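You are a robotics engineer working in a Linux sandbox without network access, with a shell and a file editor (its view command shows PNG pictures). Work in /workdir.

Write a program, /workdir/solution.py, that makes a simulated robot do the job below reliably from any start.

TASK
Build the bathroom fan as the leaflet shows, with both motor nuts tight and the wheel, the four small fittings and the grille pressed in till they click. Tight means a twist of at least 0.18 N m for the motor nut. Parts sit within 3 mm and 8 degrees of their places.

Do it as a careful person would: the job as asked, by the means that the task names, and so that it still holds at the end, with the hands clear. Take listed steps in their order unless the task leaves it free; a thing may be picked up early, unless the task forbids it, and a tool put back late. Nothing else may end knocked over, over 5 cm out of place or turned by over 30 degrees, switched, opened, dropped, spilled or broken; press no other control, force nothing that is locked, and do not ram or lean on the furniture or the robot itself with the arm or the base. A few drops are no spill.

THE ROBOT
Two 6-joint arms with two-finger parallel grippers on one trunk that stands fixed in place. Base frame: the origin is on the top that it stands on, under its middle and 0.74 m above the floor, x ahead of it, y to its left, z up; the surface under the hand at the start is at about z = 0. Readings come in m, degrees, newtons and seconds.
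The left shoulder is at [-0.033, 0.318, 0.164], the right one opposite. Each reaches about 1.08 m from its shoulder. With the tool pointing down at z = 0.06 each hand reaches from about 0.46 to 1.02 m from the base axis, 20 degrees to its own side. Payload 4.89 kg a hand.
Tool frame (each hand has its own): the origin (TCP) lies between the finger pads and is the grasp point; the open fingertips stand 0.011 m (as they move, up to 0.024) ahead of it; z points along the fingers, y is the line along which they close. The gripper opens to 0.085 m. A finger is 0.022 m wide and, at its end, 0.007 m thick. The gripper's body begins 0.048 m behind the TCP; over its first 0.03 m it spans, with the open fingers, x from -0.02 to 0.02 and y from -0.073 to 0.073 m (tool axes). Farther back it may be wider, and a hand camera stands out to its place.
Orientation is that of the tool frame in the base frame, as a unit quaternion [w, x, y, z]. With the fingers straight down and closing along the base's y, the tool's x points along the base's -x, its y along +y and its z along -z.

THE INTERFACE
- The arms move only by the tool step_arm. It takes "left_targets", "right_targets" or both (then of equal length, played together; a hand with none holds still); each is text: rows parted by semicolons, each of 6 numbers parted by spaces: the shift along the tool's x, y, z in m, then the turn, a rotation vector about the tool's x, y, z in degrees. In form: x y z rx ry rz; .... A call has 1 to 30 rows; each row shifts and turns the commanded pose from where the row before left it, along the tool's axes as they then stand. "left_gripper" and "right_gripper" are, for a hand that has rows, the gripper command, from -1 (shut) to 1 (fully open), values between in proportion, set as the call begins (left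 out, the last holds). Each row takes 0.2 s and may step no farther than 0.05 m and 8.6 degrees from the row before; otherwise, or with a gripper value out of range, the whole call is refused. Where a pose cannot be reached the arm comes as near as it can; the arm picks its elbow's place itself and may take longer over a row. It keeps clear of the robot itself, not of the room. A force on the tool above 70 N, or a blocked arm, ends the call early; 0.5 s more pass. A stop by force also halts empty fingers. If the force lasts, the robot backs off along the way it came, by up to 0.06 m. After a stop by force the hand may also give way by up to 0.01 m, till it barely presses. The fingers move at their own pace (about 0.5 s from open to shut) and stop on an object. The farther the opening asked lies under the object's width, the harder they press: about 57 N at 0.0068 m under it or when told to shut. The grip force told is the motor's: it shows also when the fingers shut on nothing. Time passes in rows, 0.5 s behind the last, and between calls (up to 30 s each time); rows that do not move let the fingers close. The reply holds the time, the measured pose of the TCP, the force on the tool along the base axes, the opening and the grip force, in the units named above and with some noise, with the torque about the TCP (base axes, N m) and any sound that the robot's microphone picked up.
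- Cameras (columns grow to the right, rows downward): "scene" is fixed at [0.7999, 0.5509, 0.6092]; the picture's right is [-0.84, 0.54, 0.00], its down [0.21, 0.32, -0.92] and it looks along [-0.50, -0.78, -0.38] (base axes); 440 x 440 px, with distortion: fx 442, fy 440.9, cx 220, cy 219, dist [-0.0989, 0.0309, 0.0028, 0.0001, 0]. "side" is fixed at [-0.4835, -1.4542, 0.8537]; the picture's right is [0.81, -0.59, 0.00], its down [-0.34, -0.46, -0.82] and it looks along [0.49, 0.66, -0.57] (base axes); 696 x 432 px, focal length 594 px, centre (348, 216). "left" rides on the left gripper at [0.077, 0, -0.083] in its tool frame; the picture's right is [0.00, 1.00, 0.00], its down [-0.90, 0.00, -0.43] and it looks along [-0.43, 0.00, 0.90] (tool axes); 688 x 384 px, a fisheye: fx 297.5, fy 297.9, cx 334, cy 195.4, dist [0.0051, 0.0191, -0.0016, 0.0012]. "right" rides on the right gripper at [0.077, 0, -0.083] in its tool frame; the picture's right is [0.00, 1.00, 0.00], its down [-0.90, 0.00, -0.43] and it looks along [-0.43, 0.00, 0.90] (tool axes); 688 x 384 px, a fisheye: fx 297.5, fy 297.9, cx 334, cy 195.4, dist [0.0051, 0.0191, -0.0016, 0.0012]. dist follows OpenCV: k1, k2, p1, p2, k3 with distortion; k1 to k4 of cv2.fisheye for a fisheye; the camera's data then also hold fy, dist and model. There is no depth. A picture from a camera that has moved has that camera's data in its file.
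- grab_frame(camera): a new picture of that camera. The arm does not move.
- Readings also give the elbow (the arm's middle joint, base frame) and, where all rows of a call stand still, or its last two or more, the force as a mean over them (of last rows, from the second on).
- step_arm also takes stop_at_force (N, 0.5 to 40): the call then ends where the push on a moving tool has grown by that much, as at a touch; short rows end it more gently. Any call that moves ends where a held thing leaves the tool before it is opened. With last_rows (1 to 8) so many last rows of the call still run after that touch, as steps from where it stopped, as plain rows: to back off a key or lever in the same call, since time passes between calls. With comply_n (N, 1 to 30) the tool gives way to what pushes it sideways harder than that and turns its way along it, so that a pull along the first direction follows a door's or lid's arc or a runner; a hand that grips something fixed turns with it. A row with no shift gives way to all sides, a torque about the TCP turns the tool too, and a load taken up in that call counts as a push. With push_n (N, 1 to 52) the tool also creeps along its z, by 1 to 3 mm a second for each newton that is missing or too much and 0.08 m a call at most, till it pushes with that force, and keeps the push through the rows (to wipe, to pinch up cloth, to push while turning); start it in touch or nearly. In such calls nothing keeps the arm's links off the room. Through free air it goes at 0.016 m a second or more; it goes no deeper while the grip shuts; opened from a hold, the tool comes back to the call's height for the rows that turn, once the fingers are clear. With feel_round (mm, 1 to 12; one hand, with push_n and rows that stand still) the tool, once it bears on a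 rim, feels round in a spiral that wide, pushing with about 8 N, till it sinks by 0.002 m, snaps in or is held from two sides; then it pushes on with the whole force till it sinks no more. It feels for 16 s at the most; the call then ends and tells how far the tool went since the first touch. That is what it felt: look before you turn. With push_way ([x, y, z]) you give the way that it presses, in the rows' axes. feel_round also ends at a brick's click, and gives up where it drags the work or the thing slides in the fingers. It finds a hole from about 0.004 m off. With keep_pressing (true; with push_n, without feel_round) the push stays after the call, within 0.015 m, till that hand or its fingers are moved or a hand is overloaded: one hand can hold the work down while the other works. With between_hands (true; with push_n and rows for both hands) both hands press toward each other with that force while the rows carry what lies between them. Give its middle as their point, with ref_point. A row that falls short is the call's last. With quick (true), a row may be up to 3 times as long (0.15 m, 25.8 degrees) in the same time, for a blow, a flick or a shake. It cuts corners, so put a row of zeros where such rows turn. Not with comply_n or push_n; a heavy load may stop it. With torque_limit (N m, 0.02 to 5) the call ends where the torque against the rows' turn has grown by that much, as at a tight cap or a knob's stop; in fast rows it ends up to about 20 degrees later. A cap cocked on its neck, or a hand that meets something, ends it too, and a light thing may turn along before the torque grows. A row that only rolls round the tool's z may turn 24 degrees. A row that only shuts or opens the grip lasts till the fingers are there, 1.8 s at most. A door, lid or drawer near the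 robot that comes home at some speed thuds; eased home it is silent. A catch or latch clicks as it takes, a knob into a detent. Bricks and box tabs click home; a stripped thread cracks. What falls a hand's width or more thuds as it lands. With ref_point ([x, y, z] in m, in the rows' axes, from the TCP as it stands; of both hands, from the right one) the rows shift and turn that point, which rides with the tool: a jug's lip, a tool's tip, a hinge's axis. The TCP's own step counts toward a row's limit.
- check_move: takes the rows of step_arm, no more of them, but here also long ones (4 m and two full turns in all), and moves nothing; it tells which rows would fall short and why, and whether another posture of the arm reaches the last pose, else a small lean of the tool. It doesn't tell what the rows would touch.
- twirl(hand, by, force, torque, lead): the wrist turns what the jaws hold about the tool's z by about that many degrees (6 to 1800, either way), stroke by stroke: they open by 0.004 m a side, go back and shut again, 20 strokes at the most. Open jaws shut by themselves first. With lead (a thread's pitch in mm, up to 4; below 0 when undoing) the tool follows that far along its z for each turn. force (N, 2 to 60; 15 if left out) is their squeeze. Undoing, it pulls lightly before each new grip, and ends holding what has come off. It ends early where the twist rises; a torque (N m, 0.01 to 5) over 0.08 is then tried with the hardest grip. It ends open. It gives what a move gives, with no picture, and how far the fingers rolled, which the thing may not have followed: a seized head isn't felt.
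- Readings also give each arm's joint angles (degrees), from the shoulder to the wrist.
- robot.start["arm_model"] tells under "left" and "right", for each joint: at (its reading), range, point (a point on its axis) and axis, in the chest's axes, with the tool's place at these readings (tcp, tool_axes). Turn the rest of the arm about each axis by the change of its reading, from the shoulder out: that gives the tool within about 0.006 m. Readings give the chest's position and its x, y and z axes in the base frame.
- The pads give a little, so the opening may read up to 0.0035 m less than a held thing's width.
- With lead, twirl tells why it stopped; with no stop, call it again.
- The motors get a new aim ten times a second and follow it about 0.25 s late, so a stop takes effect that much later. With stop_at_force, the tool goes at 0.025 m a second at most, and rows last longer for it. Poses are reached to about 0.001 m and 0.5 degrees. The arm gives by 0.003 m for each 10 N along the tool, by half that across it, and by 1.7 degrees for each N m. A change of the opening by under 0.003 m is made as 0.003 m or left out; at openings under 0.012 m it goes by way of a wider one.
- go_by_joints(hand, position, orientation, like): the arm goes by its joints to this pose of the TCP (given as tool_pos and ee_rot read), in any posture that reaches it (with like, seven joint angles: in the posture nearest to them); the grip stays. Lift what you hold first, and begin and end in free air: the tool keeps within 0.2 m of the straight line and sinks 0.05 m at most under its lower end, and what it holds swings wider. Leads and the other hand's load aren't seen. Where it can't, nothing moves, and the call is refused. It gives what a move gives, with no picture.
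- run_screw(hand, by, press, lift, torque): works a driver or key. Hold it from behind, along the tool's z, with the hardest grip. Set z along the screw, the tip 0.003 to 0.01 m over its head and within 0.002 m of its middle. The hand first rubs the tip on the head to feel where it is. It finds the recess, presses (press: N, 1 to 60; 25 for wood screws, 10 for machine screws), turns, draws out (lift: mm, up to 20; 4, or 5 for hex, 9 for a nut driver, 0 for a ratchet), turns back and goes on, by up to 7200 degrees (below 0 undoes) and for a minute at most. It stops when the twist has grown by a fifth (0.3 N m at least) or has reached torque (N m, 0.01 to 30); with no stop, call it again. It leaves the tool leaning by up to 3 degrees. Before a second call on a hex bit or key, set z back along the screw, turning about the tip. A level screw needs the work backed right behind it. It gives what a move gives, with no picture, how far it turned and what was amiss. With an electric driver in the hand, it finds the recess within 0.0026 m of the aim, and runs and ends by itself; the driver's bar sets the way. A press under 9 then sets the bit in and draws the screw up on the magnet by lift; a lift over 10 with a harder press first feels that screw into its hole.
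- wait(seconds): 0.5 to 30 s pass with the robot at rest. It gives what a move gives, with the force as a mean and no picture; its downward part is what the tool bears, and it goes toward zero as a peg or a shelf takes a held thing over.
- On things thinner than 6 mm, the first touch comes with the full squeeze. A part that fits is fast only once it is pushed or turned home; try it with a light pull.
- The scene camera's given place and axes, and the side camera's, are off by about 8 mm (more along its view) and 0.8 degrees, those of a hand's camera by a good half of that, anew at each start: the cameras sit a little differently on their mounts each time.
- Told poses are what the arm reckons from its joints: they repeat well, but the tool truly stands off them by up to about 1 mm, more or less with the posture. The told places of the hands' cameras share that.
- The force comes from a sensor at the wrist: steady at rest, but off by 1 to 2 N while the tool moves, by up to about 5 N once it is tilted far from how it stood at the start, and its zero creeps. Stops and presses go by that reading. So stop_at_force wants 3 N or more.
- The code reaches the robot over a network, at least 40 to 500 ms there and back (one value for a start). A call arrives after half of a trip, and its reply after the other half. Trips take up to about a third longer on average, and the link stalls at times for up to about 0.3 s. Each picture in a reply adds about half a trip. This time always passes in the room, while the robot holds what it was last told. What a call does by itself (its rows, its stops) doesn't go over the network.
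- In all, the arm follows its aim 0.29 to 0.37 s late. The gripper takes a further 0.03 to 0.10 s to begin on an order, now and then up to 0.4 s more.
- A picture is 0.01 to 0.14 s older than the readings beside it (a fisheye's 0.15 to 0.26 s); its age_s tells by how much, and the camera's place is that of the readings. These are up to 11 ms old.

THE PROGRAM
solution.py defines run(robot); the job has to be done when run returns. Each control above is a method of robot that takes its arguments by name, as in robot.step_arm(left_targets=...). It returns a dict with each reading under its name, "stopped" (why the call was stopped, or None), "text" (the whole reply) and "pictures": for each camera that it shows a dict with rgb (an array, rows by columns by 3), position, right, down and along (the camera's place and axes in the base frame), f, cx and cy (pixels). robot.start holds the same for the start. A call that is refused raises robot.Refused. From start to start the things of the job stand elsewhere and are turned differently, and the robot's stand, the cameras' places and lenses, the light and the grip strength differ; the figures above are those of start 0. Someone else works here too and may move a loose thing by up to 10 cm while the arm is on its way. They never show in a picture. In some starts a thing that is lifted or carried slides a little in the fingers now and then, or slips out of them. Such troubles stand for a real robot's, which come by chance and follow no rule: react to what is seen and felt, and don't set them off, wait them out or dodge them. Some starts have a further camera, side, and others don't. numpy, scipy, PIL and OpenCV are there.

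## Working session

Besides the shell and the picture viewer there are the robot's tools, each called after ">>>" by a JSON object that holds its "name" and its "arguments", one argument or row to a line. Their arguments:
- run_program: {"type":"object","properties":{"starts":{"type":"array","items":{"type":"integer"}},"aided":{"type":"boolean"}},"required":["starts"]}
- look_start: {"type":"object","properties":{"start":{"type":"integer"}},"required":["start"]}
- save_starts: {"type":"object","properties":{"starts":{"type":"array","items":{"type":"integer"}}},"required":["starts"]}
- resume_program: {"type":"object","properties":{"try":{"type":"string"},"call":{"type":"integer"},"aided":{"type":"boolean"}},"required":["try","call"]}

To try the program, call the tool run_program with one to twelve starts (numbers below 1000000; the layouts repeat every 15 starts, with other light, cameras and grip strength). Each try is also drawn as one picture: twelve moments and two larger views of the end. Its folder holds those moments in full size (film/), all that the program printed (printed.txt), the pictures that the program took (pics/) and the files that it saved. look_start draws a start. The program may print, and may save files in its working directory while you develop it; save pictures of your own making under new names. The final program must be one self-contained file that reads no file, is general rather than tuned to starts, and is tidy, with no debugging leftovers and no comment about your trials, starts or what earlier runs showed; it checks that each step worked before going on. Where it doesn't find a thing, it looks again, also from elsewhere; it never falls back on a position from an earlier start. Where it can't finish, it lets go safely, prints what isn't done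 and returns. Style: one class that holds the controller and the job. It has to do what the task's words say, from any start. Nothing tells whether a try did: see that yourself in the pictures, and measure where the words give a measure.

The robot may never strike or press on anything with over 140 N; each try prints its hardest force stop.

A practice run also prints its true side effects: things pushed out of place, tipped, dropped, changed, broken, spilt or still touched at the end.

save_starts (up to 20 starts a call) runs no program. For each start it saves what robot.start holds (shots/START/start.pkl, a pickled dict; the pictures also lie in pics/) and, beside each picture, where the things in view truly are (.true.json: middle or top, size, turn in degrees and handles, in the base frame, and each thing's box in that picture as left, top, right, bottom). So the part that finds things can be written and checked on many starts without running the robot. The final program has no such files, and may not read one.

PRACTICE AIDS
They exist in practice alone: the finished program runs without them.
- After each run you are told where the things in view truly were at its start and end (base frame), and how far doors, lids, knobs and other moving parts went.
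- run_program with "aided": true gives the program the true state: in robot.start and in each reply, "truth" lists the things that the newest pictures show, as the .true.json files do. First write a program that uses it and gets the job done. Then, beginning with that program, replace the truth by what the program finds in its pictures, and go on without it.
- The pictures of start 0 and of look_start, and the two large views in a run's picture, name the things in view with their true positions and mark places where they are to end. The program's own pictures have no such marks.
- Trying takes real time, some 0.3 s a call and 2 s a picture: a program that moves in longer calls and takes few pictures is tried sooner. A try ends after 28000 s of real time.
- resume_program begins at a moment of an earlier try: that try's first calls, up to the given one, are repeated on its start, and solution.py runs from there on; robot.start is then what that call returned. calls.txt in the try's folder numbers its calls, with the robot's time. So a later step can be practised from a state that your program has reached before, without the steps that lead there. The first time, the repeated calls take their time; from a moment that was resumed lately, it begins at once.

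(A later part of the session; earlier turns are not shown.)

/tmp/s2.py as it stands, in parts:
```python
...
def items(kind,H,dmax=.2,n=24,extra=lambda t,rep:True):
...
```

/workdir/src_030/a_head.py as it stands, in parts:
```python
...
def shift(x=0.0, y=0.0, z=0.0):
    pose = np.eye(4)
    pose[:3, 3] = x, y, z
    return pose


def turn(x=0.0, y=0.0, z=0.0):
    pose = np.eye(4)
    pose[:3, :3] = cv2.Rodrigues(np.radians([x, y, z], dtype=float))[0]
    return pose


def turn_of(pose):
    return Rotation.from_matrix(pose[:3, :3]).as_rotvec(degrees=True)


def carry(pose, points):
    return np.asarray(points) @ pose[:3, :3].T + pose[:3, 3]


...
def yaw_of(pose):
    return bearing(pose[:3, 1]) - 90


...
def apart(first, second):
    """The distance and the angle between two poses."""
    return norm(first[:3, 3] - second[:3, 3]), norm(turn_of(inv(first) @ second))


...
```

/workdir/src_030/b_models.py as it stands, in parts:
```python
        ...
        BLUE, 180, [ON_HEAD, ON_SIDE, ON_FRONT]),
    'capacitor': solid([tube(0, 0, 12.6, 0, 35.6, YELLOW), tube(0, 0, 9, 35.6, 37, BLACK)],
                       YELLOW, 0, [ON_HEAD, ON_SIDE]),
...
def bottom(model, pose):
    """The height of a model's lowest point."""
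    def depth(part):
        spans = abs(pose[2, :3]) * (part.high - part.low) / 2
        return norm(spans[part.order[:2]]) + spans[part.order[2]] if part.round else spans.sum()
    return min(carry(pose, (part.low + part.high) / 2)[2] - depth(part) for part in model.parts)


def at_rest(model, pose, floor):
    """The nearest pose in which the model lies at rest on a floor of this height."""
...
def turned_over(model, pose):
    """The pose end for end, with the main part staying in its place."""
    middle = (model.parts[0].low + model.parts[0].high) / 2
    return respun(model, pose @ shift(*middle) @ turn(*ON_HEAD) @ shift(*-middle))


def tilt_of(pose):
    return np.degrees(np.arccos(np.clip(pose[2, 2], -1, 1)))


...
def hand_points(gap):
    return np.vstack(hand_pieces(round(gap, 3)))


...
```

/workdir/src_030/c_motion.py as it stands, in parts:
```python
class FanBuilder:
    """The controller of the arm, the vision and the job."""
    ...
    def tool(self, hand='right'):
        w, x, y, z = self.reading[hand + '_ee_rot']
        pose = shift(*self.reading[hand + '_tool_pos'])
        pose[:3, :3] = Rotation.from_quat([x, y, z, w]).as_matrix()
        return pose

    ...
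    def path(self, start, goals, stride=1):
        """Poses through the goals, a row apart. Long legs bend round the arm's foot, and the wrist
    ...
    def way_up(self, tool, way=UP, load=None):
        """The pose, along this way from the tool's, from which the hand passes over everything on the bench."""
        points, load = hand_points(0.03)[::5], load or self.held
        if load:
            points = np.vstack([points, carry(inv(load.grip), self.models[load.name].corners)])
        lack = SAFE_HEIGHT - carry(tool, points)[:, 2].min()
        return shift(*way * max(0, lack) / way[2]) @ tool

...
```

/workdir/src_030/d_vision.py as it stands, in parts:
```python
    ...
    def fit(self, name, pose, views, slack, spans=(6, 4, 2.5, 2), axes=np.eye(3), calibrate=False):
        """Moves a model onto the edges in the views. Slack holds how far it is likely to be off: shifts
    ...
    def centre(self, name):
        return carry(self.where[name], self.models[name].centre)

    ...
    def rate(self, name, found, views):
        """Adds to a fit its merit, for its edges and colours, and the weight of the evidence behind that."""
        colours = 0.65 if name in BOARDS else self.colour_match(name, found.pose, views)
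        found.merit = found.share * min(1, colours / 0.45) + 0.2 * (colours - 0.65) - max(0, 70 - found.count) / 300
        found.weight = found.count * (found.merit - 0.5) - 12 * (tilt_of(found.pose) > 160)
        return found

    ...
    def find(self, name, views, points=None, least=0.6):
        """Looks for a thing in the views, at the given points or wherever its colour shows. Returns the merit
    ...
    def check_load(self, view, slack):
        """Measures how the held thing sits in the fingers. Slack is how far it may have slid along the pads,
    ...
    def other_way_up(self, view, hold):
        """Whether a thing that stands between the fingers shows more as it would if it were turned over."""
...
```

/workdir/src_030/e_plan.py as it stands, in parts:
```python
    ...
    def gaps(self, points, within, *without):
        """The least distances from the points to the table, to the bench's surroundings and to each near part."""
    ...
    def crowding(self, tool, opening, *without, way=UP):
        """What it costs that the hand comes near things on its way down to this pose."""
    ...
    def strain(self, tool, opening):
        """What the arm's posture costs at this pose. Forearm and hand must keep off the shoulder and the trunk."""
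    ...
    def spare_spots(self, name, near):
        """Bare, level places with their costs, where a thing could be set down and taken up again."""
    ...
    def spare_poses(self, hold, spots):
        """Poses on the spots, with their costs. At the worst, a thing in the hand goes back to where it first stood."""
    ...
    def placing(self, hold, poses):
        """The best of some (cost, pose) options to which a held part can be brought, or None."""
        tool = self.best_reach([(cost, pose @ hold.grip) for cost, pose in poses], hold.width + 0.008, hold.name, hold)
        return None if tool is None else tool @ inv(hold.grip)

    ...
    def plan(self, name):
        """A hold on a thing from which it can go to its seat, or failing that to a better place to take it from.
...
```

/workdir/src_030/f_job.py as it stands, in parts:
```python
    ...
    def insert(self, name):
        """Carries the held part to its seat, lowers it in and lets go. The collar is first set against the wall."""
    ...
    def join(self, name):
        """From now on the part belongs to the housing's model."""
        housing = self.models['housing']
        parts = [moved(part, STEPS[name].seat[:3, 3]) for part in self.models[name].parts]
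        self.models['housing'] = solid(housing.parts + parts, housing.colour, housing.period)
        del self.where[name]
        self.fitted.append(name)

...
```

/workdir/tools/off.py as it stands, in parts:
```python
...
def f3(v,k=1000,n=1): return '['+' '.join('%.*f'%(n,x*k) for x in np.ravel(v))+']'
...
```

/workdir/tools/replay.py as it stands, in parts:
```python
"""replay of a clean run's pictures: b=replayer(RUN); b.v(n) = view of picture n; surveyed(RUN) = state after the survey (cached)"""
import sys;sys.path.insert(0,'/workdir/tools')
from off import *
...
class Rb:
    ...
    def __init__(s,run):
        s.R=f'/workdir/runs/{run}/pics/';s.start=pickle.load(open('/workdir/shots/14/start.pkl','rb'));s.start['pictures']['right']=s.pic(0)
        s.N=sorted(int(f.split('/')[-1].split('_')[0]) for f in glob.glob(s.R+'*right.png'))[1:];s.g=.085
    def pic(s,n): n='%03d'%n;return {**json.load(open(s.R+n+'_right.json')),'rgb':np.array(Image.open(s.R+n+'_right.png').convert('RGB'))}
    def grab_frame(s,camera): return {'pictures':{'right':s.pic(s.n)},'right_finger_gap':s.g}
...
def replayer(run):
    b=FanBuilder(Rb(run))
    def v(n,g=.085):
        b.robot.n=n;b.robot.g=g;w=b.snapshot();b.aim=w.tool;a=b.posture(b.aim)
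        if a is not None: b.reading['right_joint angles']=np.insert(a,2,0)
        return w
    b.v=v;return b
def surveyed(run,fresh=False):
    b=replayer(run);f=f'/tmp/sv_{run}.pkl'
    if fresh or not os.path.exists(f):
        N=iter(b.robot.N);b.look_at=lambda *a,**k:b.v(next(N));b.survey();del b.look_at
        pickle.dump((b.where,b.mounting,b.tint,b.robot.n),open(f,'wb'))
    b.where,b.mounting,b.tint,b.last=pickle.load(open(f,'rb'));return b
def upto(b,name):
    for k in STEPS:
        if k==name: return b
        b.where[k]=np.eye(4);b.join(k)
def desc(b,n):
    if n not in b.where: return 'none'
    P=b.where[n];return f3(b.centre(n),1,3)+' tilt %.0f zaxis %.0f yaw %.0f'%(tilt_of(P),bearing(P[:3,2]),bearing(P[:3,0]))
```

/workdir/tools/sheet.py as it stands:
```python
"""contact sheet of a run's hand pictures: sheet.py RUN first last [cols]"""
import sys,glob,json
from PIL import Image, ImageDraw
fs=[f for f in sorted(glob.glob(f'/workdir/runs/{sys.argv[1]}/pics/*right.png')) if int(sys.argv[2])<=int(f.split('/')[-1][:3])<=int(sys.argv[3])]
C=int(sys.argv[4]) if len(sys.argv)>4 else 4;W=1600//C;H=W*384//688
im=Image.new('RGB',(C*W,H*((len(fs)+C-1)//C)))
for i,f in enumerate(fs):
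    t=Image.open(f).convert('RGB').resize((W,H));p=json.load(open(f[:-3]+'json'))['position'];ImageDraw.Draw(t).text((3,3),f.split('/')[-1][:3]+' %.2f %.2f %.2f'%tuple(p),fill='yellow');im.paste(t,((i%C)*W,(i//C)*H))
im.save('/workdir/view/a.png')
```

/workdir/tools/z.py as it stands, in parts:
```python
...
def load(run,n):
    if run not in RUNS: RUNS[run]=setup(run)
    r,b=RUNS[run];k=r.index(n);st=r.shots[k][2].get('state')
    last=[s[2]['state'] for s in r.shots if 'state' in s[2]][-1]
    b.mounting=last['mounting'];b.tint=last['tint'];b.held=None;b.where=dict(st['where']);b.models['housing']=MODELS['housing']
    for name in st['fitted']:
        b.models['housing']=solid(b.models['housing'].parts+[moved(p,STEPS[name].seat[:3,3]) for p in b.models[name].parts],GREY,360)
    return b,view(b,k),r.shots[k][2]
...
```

View /workdir/view/a.png

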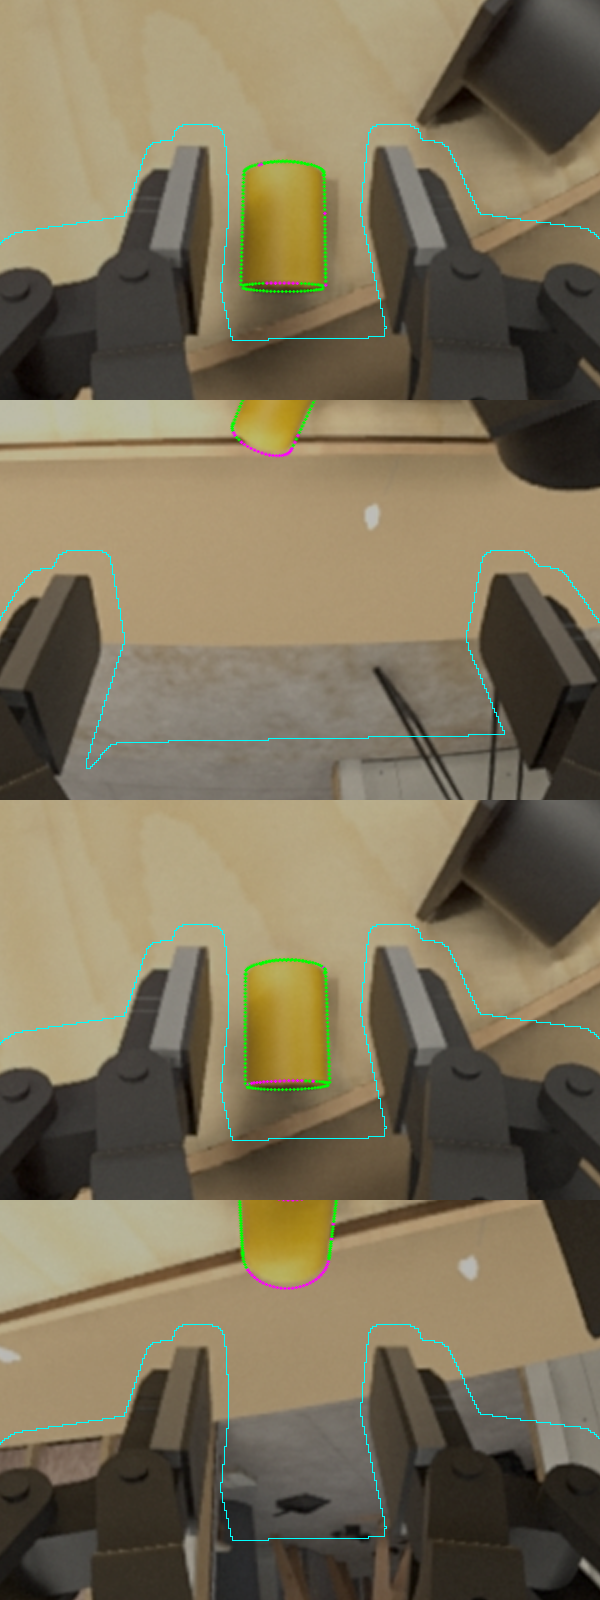

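```bash
cd /workdir && cat > /tmp/r87b.py <<'E'
import sys;sys.path.insert(0,'/workdir/tools')
from replay import *
b=surveyed('030_start87');upto(b,'capacitor')
b.trace=lambda *a:print('     trace',a[0],round(a[1],2))
def go(ns,grip):
    V=[]
    for n,g in ns:
        V.append(b.v(n,g));m=b.find('capacitor',V,[b.centre('capacitor')],least=.5);print(n,round(m,2),desc(b,'capacitor'))
    h=b.plan('capacitor');print('plan direct',h.direct,'stand tilt',tilt_of(h.stand),'tool tilt',tilt_of(h.tool),f3(h.tool[:3,3]))
    w=b.v(grip,.0245);print('real tool',f3(w.tool[:3,3]),tilt_of(w.tool),apart(w.tool,h.tool));P=b.where.pop('capacitor')
    h.grip=inv(P)@w.tool
    model, pose, axes = b.models[h.name], w.tool @ inv(h.grip), turn(z=yaw_of(w.tool))[:3, :3]
    for guess in (pose, at_rest(model, turned_over(model, pose), bottom(model, pose))):
        f=b.rate(h.name,b.fit(h.name, guess, [w], (3, 0.6, 0.5, 0.5, 0.5, 0.5), (12, 8, 5, 3, 2), axes),[w]);print('   tilt %.0f share %.2f count %d merit %.2f weight %.1f'%(tilt_of(f.pose),f.share,f.count,f.merit,f.weight))
    print('other way',b.other_way_up(w,h))
    b.held=h;g0=h.grip.copy();b.check_load(w,(3,.5));print('grip change',apart(g0,h.grip),h.direct)
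    b.aim=b.way_up(b.aim)
    sp=b.spare_spots(h.name,b.aim[:3,3]*(1,1,0));print([(round(c,1),f3(p,1,2)) for c,p in sp])
    ops=b.spare_poses(h,sp);print(len(ops),[ (round(c),round(b.crowding(p@h.grip,h.width+.008,h.name),1),round(b.strain(p@h.grip,h.width+.008),1)) for c,p in ops[:14]])
    print('gaps',f3(b.gaps(carry(ops[0][1]@h.grip,hand_points(h.width+.008)),.005,h.name)))
    print('placing',b.placing(h,ops) is not None)
    b.held=None;b.where['capacitor']=P
b.where['capacitor']=shift(.32,-.95,.006)
go(((834,.037),(838,.085),(842,.037)),849)
go(((854,.085),(857,.085),(861,.037),(865,.085),(869,.037)),875)
E
export OMP_NUM_THREADS=1; time python3 /tmp/r87b.py
```

```text
834 0.87 [0.343 -0.938 0.024] tilt 180 zaxis -90 yaw 0
838 0.84 [0.343 -0.939 0.024] tilt 180 zaxis -90 yaw 0
842 0.76 [0.343 -0.939 0.024] tilt 180 zaxis 6 yaw 120
plan direct False stand tilt 90.0 tool tilt 139.99999999999997 [333.3 -929.4 33.5]
real tool [335.1 -930.2 31.1] 140.05510111262168 (np.float64(0.003109688284326813), np.float64(0.31968403906110626))
   tilt 180 share 0.92 count 89 merit 0.95 weight 28.2
   tilt 0 share 0.82 count 124 merit 0.84 weight 42.7
other way True
     trace load 0.92
grip change (np.float64(0.0039342392513514336), np.float64(0.03925082762986621)) False
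[(np.float64(0.5), '[0.30 -0.91 0.01]'), (np.float64(0.5), '[0.37 -0.91 0.01]'), (np.float64(0.8), '[0.33 -0.86 0.01]'), (np.float64(1.2), '[0.39 -0.85 0.01]'), (np.float64(1.9), '[0.28 -0.84 0.01]'), (np.float64(2.6), '[0.12 -0.93 0.00]'), (np.float64(2.7), '[0.12 -0.87 0.00]')]
84 [(2, inf, np.float64(0.5)), (1, inf, np.float64(1.5)), (1, inf, inf), (1, inf, inf), (1, inf, inf), (60, inf, np.float64(3.0)), (1, inf, np.float64(1.1)), (2, inf, np.float64(0.4)), (4, inf, np.float64(0.1)), (60, inf, np.float64(0.0)), (60, inf, np.float64(0.0)), (3, inf, inf), (2, inf, inf), (1, inf, np.float64(1.2))]
gaps [2.5 104.4 79.0 120.8 181.1 79.7 -2.8]
placing False
854 0.91 [0.342 -0.938 0.024] tilt 180 zaxis -90 yaw 0
857 0.81 [0.343 -0.939 0.024] tilt 180 zaxis -90 yaw 0
861 0.76 [0.343 -0.939 0.024] tilt 180 zaxis -90 yaw -0
865 0.8 [0.343 -0.939 0.024] tilt 180 zaxis -90 yaw -0
869 0.74 [0.343 -0.938 0.024] tilt 180 zaxis 12 yaw 60
plan direct False stand tilt 90.0 tool tilt 140.0 [339.2 -925.4 33.5]
real tool [340.5 -926.7 31.0] 140.0061559157363 (np.float64(0.0030618151841125887), np.float64(0.19475384229155435))
   tilt 180 share 0.96 count 89 merit 0.98 weight 30.9
   tilt 0 share 0.86 count 124 merit 0.88 weight 46.7
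other way True
     trace load 0.96
grip change (np.float64(0.003170305609993835), np.float64(0.13961918394345954)) False
[(np.float64(0.5), '[0.33 -0.89 0.01]'), (np.float64(0.5), '[0.30 -0.94 0.01]'), (np.float64(0.7), '[0.39 -0.90 0.01]'), (np.float64(1.1), '[0.37 -0.84 0.01]'), (np.float64(1.1), '[0.28 -0.85 0.01]'), (np.float64(2.4), '[0.43 -0.85 0.01]'), (np.float64(2.5), '[0.36 -0.96 0.01]')]
84 [(2, inf, np.float64(0.4)), (1, inf, np.float64(1.3)), (1, inf, inf), (1, inf, inf), (60, inf, inf), (60, inf, np.float64(3.3)), (1, inf, np.float64(1.3)), (2, inf, np.float64(0.4)), (4, inf, np.float64(0.1)), (60, inf, np.float64(0.0)), (60, inf, inf), (4, inf, inf), (2, inf, inf), (1, inf, np.float64(1.6))]
gaps [3.6 76.3 103.2 96.6 150.1 111.6 -2.4]
placing False
real	0m17.726s
user	0m17.348s
sys	0m0.113s
```

```bash
cd /workdir && cat > /tmp/e.py <<'E'
import sys;sys.path.insert(0,'/workdir/tools')
from replay import *
for k in range(0,15,2):
    r=Record(start=pickle.load(open(f'/workdir/shots/{k}/start.pkl','rb')));b=FanBuilder(r)
    print(k,f3(b.eye[:3,3]),f3(turn_of(b.eye),1),f3(b.aim[:3,3]),f3(b.arm.foot))
for r in ('030_start87','030_start83','030_start90'):
    b=replayer(r);print(r,f3(b.eye[:3,3]),f3(turn_of(b.eye),1))
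E
python3 /tmp/e.py
```

```text
0 [77.6 -0.6 -82.1] [-20.0 -19.9 88.4] [207.6 -916.8 358.2] [60.1 -420.0]
2 [77.6 0.1 -81.9] [-19.9 -20.0 88.5] [206.8 -927.4 310.7] [60.2 -420.2]
4 [77.2 -0.5 -82.2] [-19.9 -19.8 88.5] [206.2 -921.6 276.5] [59.9 -420.1]
6 [76.9 0.5 -82.6] [-19.9 -19.9 88.4] [208.0 -911.7 352.4] [60.0 -419.9]
8 [76.2 -0.6 -82.0] [-19.9 -20.1 88.4] [206.6 -925.5 360.3] [59.9 -419.9]
10 [76.4 0.3 -82.2] [-20.0 -20.0 88.2] [207.7 -912.7 283.9] [60.0 -419.9]
12 [76.2 0.3 -81.5] [-20.0 -20.0 88.4] [208.1 -913.4 261.4] [60.0 -419.8]
14 [76.6 1.3 -81.6] [-19.9 -20.0 88.3] [206.8 -922.2 296.5] [59.9 -419.9]
030_start87 [77.8 -1.1 -86.0] [-19.9 -20.0 88.3]
030_start83 [75.9 1.9 -108.6] [-20.0 -19.9 88.4]
030_start90 [75.3 9.6 -114.4] [-20.0 -20.0 88.3]
```

```bash
cd /workdir && python3 - <<'E'
s=open('tools/replay.py').read()
s=s.replace("s.start=pickle.load(open('/workdir/shots/14/start.pkl','rb'));s.start['pictures']['right']=s.pic(0)","s.start=pickle.load(open('/workdir/shots/12/start.pkl','rb'))")
s=s.replace("    b=FanBuilder(Rb(run))\n","    b=FanBuilder(Rb(run));b.eye[:3,3]=(.0769,0,-.082)\n")
open('tools/replay.py','w').write(s)
E
export OMP_NUM_THREADS=1; time python3 /tmp/r87b.py
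```

```text
834 0.34 noneTraceback (most recent call last):
  File "/tmp/r87b.py", line 24, in <module>
    go(((834,.037),(838,.085),(842,.037)),849)
    ~~^^^^^^^^^^^^^^^^^^^^^^^^^^^^^^^^^^^^^^^^
  File "/tmp/r87b.py", line 8, in go
    V.append(b.v(n,g));m=b.find('capacitor',V,[b.centre('capacitor')],least=.5);print(n,round(m,2),desc(b,'capacitor'))
                                               ~~~~~~~~^^^^^^^^^^^^^
  File "sol", line 792, in centre
KeyError: 'capacitor'

real	0m0.697s
user	0m0.643s
sys	0m0.047s
```

```bash
cd /workdir && sed -i "s/shift(.32,-.95,.006)/shift(.343,-.939,.006)/" /tmp/r87b.py; export OMP_NUM_THREADS=1; time python3 /tmp/r87b.py
```

```text
834 0.85 [0.343 -0.938 0.024] tilt 180 zaxis -90 yaw 0
838 0.84 [0.343 -0.939 0.024] tilt 180 zaxis -90 yaw 0
842 0.76 [0.343 -0.939 0.024] tilt 180 zaxis 6 yaw 120
plan direct False stand tilt 90.0 tool tilt 139.99999999999997 [333.3 -929.4 33.5]
real tool [332.0 -928.7 33.5] 140.10652273858605 (np.float64(0.0014764878633353002), np.float64(0.32216244601420696))
   tilt 180 share 0.95 count 96 merit 0.98 weight 34.1
   tilt 0 share 0.73 count 108 merit 0.75 weight 27.3
other way False
     trace load 0.95
grip change (np.float64(0.003932213360850904), np.float64(0.0167723910286316)) False
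[(np.float64(0.5), '[0.30 -0.91 0.01]'), (np.float64(0.5), '[0.36 -0.90 0.01]'), (np.float64(0.9), '[0.32 -0.85 0.01]'), (np.float64(1.2), '[0.42 -0.88 0.01]'), (np.float64(2.3), '[0.36 -0.96 0.01]'), (np.float64(2.3), '[0.38 -0.83 0.01]'), (np.float64(2.5), '[0.12 -0.93 0.00]')]
84 [(2, inf, np.float64(0.5)), (1, inf, np.float64(1.5)), (1, inf, inf), (1, inf, inf), (1, inf, inf), (60, inf, np.float64(2.9)), (1, inf, np.float64(1.1)), (2, inf, np.float64(0.3)), (4, inf, np.float64(0.1)), (60, inf, np.float64(0.0)), (60, inf, np.float64(0.0)), (3, inf, inf), (2, inf, inf), (1, inf, np.float64(1.2))]
gaps [5.8 107.2 77.9 122.0 186.9 79.8 -0.2]
placing False
854 0.91 [0.342 -0.938 0.024] tilt 180 zaxis -90 yaw 0
857 0.8 [0.343 -0.939 0.024] tilt 180 zaxis -90 yaw 0
861 0.76 [0.343 -0.939 0.024] tilt 180 zaxis -90 yaw -0
865 0.8 [0.343 -0.939 0.024] tilt 180 zaxis -90 yaw -0
869 0.74 [0.343 -0.938 0.024] tilt 180 zaxis 6 yaw 120
plan direct False stand tilt 90.0 tool tilt 140.0 [339.2 -925.5 33.5]
real tool [338.6 -923.8 33.4] 140.057293485277 (np.float64(0.0018180305193134948), np.float64(0.24970936184701398))
   tilt 180 share 0.99 count 95 merit 1.01 weight 36.4
   tilt 0 share 0.82 count 142 merit 0.84 weight 48.6
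other way True
     trace load 0.99
grip change (np.float64(0.0032726185855818197), np.float64(0.14206042808772398)) False
[(np.float64(0.5), '[0.36 -0.89 0.01]'), (np.float64(0.5), '[0.30 -0.91 0.01]'), (np.float64(0.9), '[0.31 -0.85 0.01]'), (np.float64(1.0), '[0.42 -0.88 0.01]'), (np.float64(1.8), '[0.38 -0.83 0.01]'), (np.float64(2.3), '[0.36 -0.96 0.01]'), (np.float64(2.6), '[0.12 -0.92 0.00]')]
84 [(2, np.float64(20.6), np.float64(0.4)), (1, np.float64(20.6), np.float64(1.2)), (1, np.float64(20.6), np.float64(3.1)), (60, np.float64(20.6), inf), (60, np.float64(20.6), inf), (60, np.float64(20.6), np.float64(3.5)), (1, np.float64(20.6), np.float64(1.4)), (2, np.float64(20.6), np.float64(0.5)), (4, np.float64(20.6), np.float64(0.1)), (60, np.float64(21.1), np.float64(0.0)), (60, inf, inf), (4, inf, inf), (2, np.float64(20.6), np.float64(0.5)), (1, np.float64(20.6), np.float64(1.5))]
gaps [6.8 54.0 102.2 97.8 128.1 141.4 0.8]
placing True
real	0m17.318s
user	0m16.989s
sys	0m0.099s
```

```bash
cd /workdir && cat runs/030_start83/printed.txt; ls runs/030_start83/pics | grep png | tr '\n' ' ' | sed 's/_right.png//g'; python3 tools/sheet.py 030_start83 585 700 4
```

```text
capacitor: it has left the fingers
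collar: it has left the fingers
collar: it has left the fingers
collar: it is no longer there
collar: it is no longer there
collar: it is no longer there
collar: it is not to be seen
collar: the hand did not get through
collar: the hand did not get through
collar: the hand did not get through
collar: the hand did not get through
Not done: collar, grille
000_left.png 000 000_scene.png 000_side.png 005 008 012 015 019 023 026 030 033 040 049 055 057 073 081 087 090 107 114 120 122 137 144 156 163 168 171 225 231 243 249 255 257 312 321 326 328 341 349 354 356 369 374 378 384 396 402 407 409 423 427 431 438 450 456 461 463 477 483 489 492 496 502 507 510 524 531 537 540 544 549 553 559 567 570 573 577 580 583 587 590 595 600 605 608 611 614 617 620 623 626 629 634 637 640 643 646 649 653 656 659 662 665 668 672 675 678 682 685 689 692 696 699 703 706 709 712 715 718 721 724 727 731 734 737 740 743 746 749 753 757 761 765 770 773 776 779 782 785 788 791 794 797 800 804 808 811 814 817 820 823 826 831 834 837 840 843 846 849 852 855 858 861 864 867 870 876 879 883 886 889 892 895 898 901 904 907 910 914 918 921 924 927 934 937 
```

View /workdir/view/a.png

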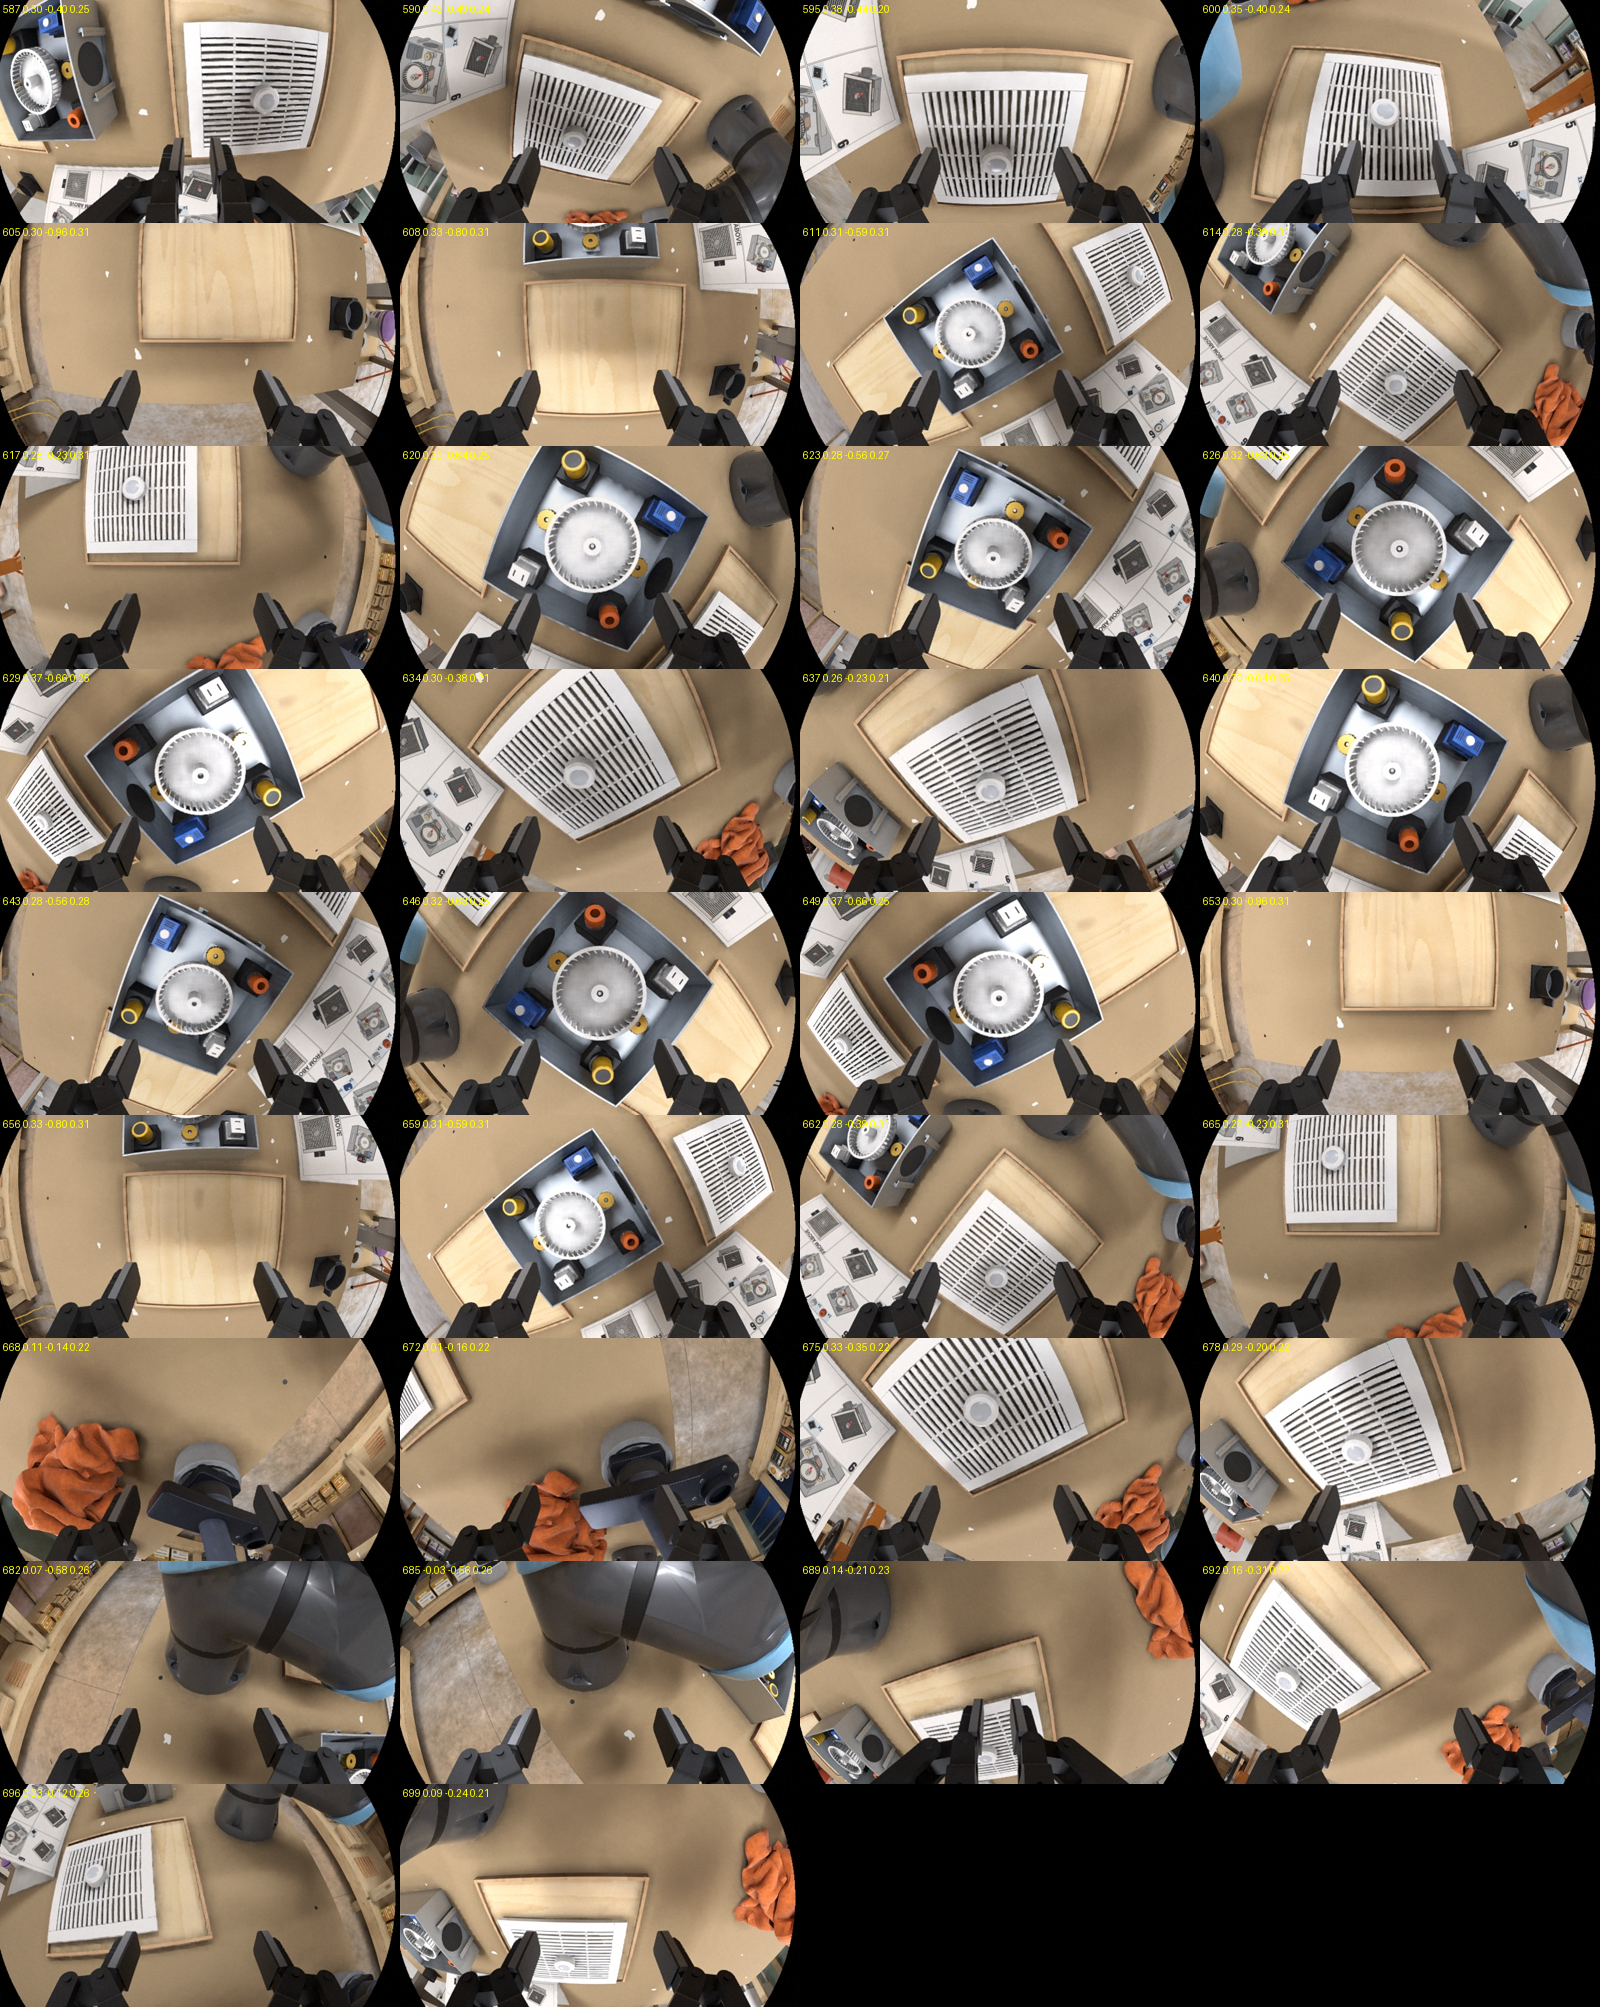

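```bash
cd /workdir && python3 tools/sheet.py 030_start83 524 583 4; python3 - <<'E'
# map call numbers: pictures count the same calls?
L=open('/workdir/runs/030_start83/calls.txt').read().splitlines()
import glob
N=sorted(int(f.split('/')[-1].split('_')[0]) for f in glob.glob('/workdir/runs/030_start83/pics/*right.png'))[1:]
G=[i for i,l in enumerate(L) if 'grab_frame' in l]
m=dict(zip(G,N))
out=[]
for i,l in enumerate(L):
    if i in m and m[i]==524: a=i
    if i in m and m[i]==573: z=i
print(' | '.join(l.replace(' s step_arm','').replace(' s check_move',' c').replace(' s grab_frame',' PIC%d'%m.get(i,0)) for i,l in enumerate(L) if a-2<=i<=z))
print(' | '.join(l.replace(' s step_arm','').replace(' s check_move',' c').replace(' s grab_frame',' PIC%d'%m.get(i,0)) for i,l in enumerate(L) if i>len(L)-45))
E
```

```text
476 784.8 c | 477 787.4 | 478 787.8 PIC524 | 479 788.9 c | 480 789.0 c | 481 790.0 | 482 791.0 | 483 793.8 | 484 795.2 | 485 795.6 PIC531 | 486 796.9 | 487 798.2 | 488 799.2 | 489 799.4 c | 490 801.4 | 491 801.8 PIC537 | 492 802.0 c | 493 805.2 | 494 805.6 PIC540 | 495 808.8 c | 496 809.0 c | 497 811.4 | 498 811.8 PIC544 | 499 812.9 c | 500 814.1 | 501 817.9 | 502 818.3 PIC549 | 503 821.4 c | 504 821.5 c | 505 825.7 | 506 826.1 PIC553 | 507 829.4 c | 508 829.5 c | 509 830.5 | 510 833.3 | 511 835.1 | 512 835.6 PIC559 | 513 836.8 | 514 838.2 | 515 838.8 c | 516 839.5 | 517 840.5 | 518 840.6 c | 519 844.4 | 520 844.8 PIC567 | 521 845.0 c | 522 848.2 | 523 848.7 PIC570 | 524 848.9 c | 525 853.9 | 526 854.4 PIC573
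841 1828.1 PIC901 | 842 1828.3 c | 843 1830.9 | 844 1831.3 PIC904 | 845 1831.5 c | 846 1834.1 | 847 1834.6 PIC907 | 848 1859.6 c | 849 1861.6 | 850 1862.0 PIC910 | 851 1862.2 c | 852 1862.4 c | 853 1865.0 | 854 1865.4 PIC914 | 855 1867.9 c | 856 1870.7 | 857 1871.1 PIC918 | 858 1871.3 c | 859 1874.7 | 860 1875.1 PIC921 | 861 1894.8 c | 862 1899.0 | 863 1899.4 PIC924 | 864 1899.6 c | 865 1903.0 | 866 1903.5 PIC927 | 867 1914.6 c | 868 1914.8 c | 869 1921.6 | 870 1923.2 | 871 1923.3 c | 872 1926.3 | 873 1926.7 PIC934 | 874 1926.9 c | 875 1930.9 | 876 1931.3 PIC937 | 877 1941.2 c | 878 1945.2 | 879 1946.2 | 880 1946.3 c | 881 1949.5 | 882 1950.5 | 883 1951.7 | 884 1952.7
```

View /workdir/view/a.png

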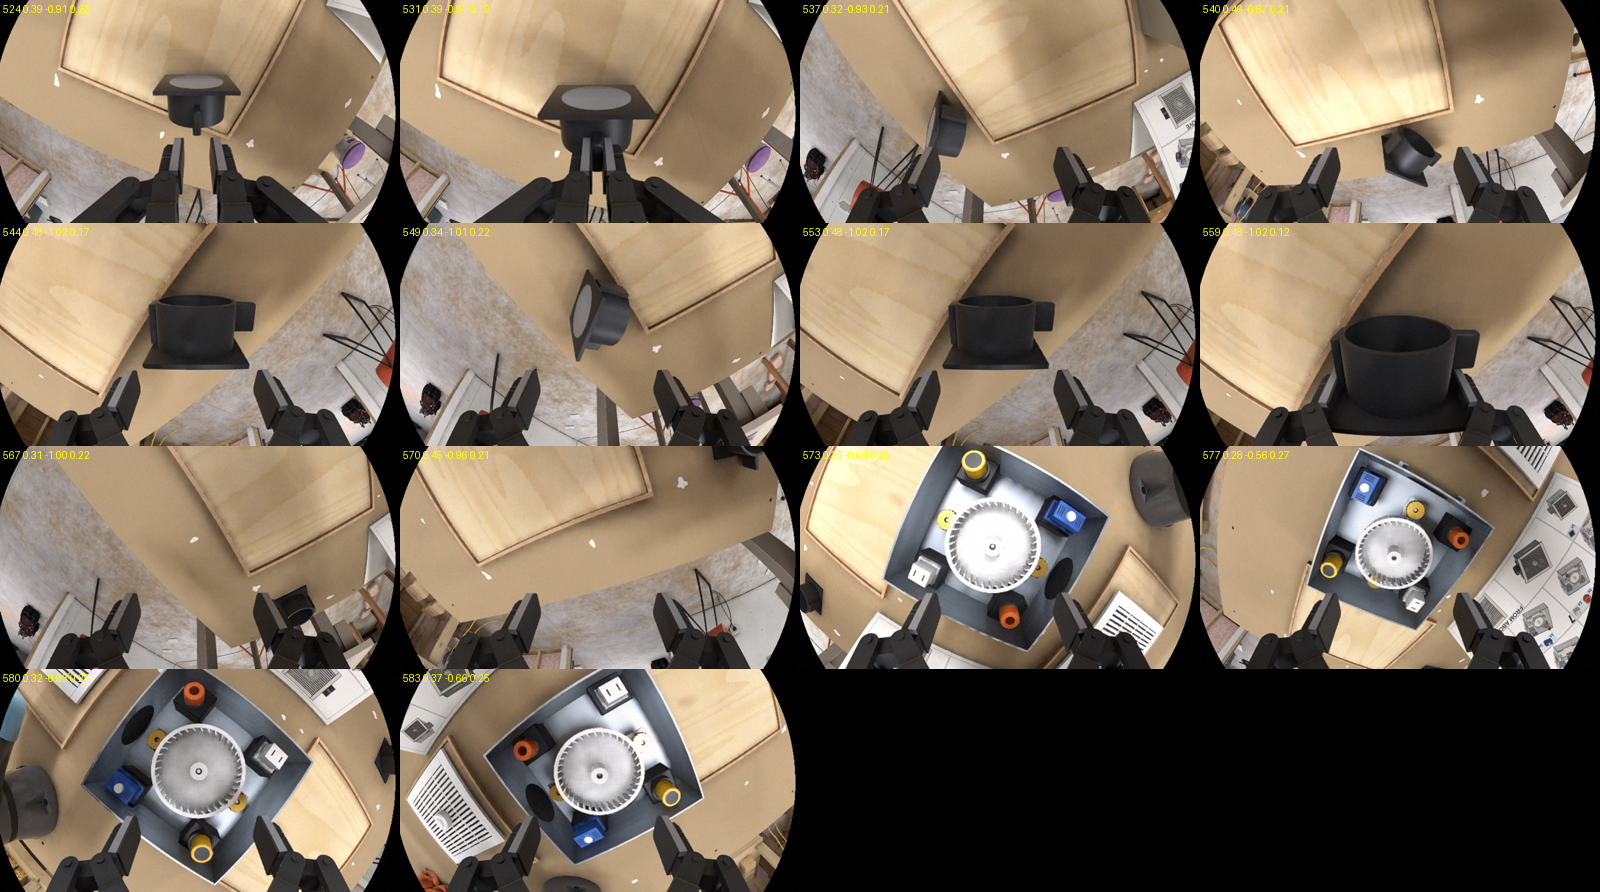

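```bash
cd /workdir && python3 tools/sheet.py 030_start83 907 940 4; ls runs/030_start83/film; python3 - <<'E'
import json,glob,numpy as np
D={}
for s in range(15):
    for f in glob.glob(f'/workdir/shots/{s}/pics/*.true.json'):
        d=json.load(open(f));d=d if isinstance(d,list) else d.get('things',d)
        for t in d: D.setdefault(t['name'],[]).append(t['centre']+t['size']+[t['yaw']])
for k,v in D.items():
    v=np.array(v);print(k,len(v),v.min(0).round(3),v.max(0).round(3))
E
```

```text
00_0s.png
01_66s.png
02_127s.png
03_177s.png
04_287s.png
05_400s.png
06_621s.png
07_855s.png
08_1092s.png
09_1317s.png
10_1674s.png
11_1953s.pngTraceback (most recent call last):
  File "<stdin>", line 6, in <module>
KeyError: 'size'
```

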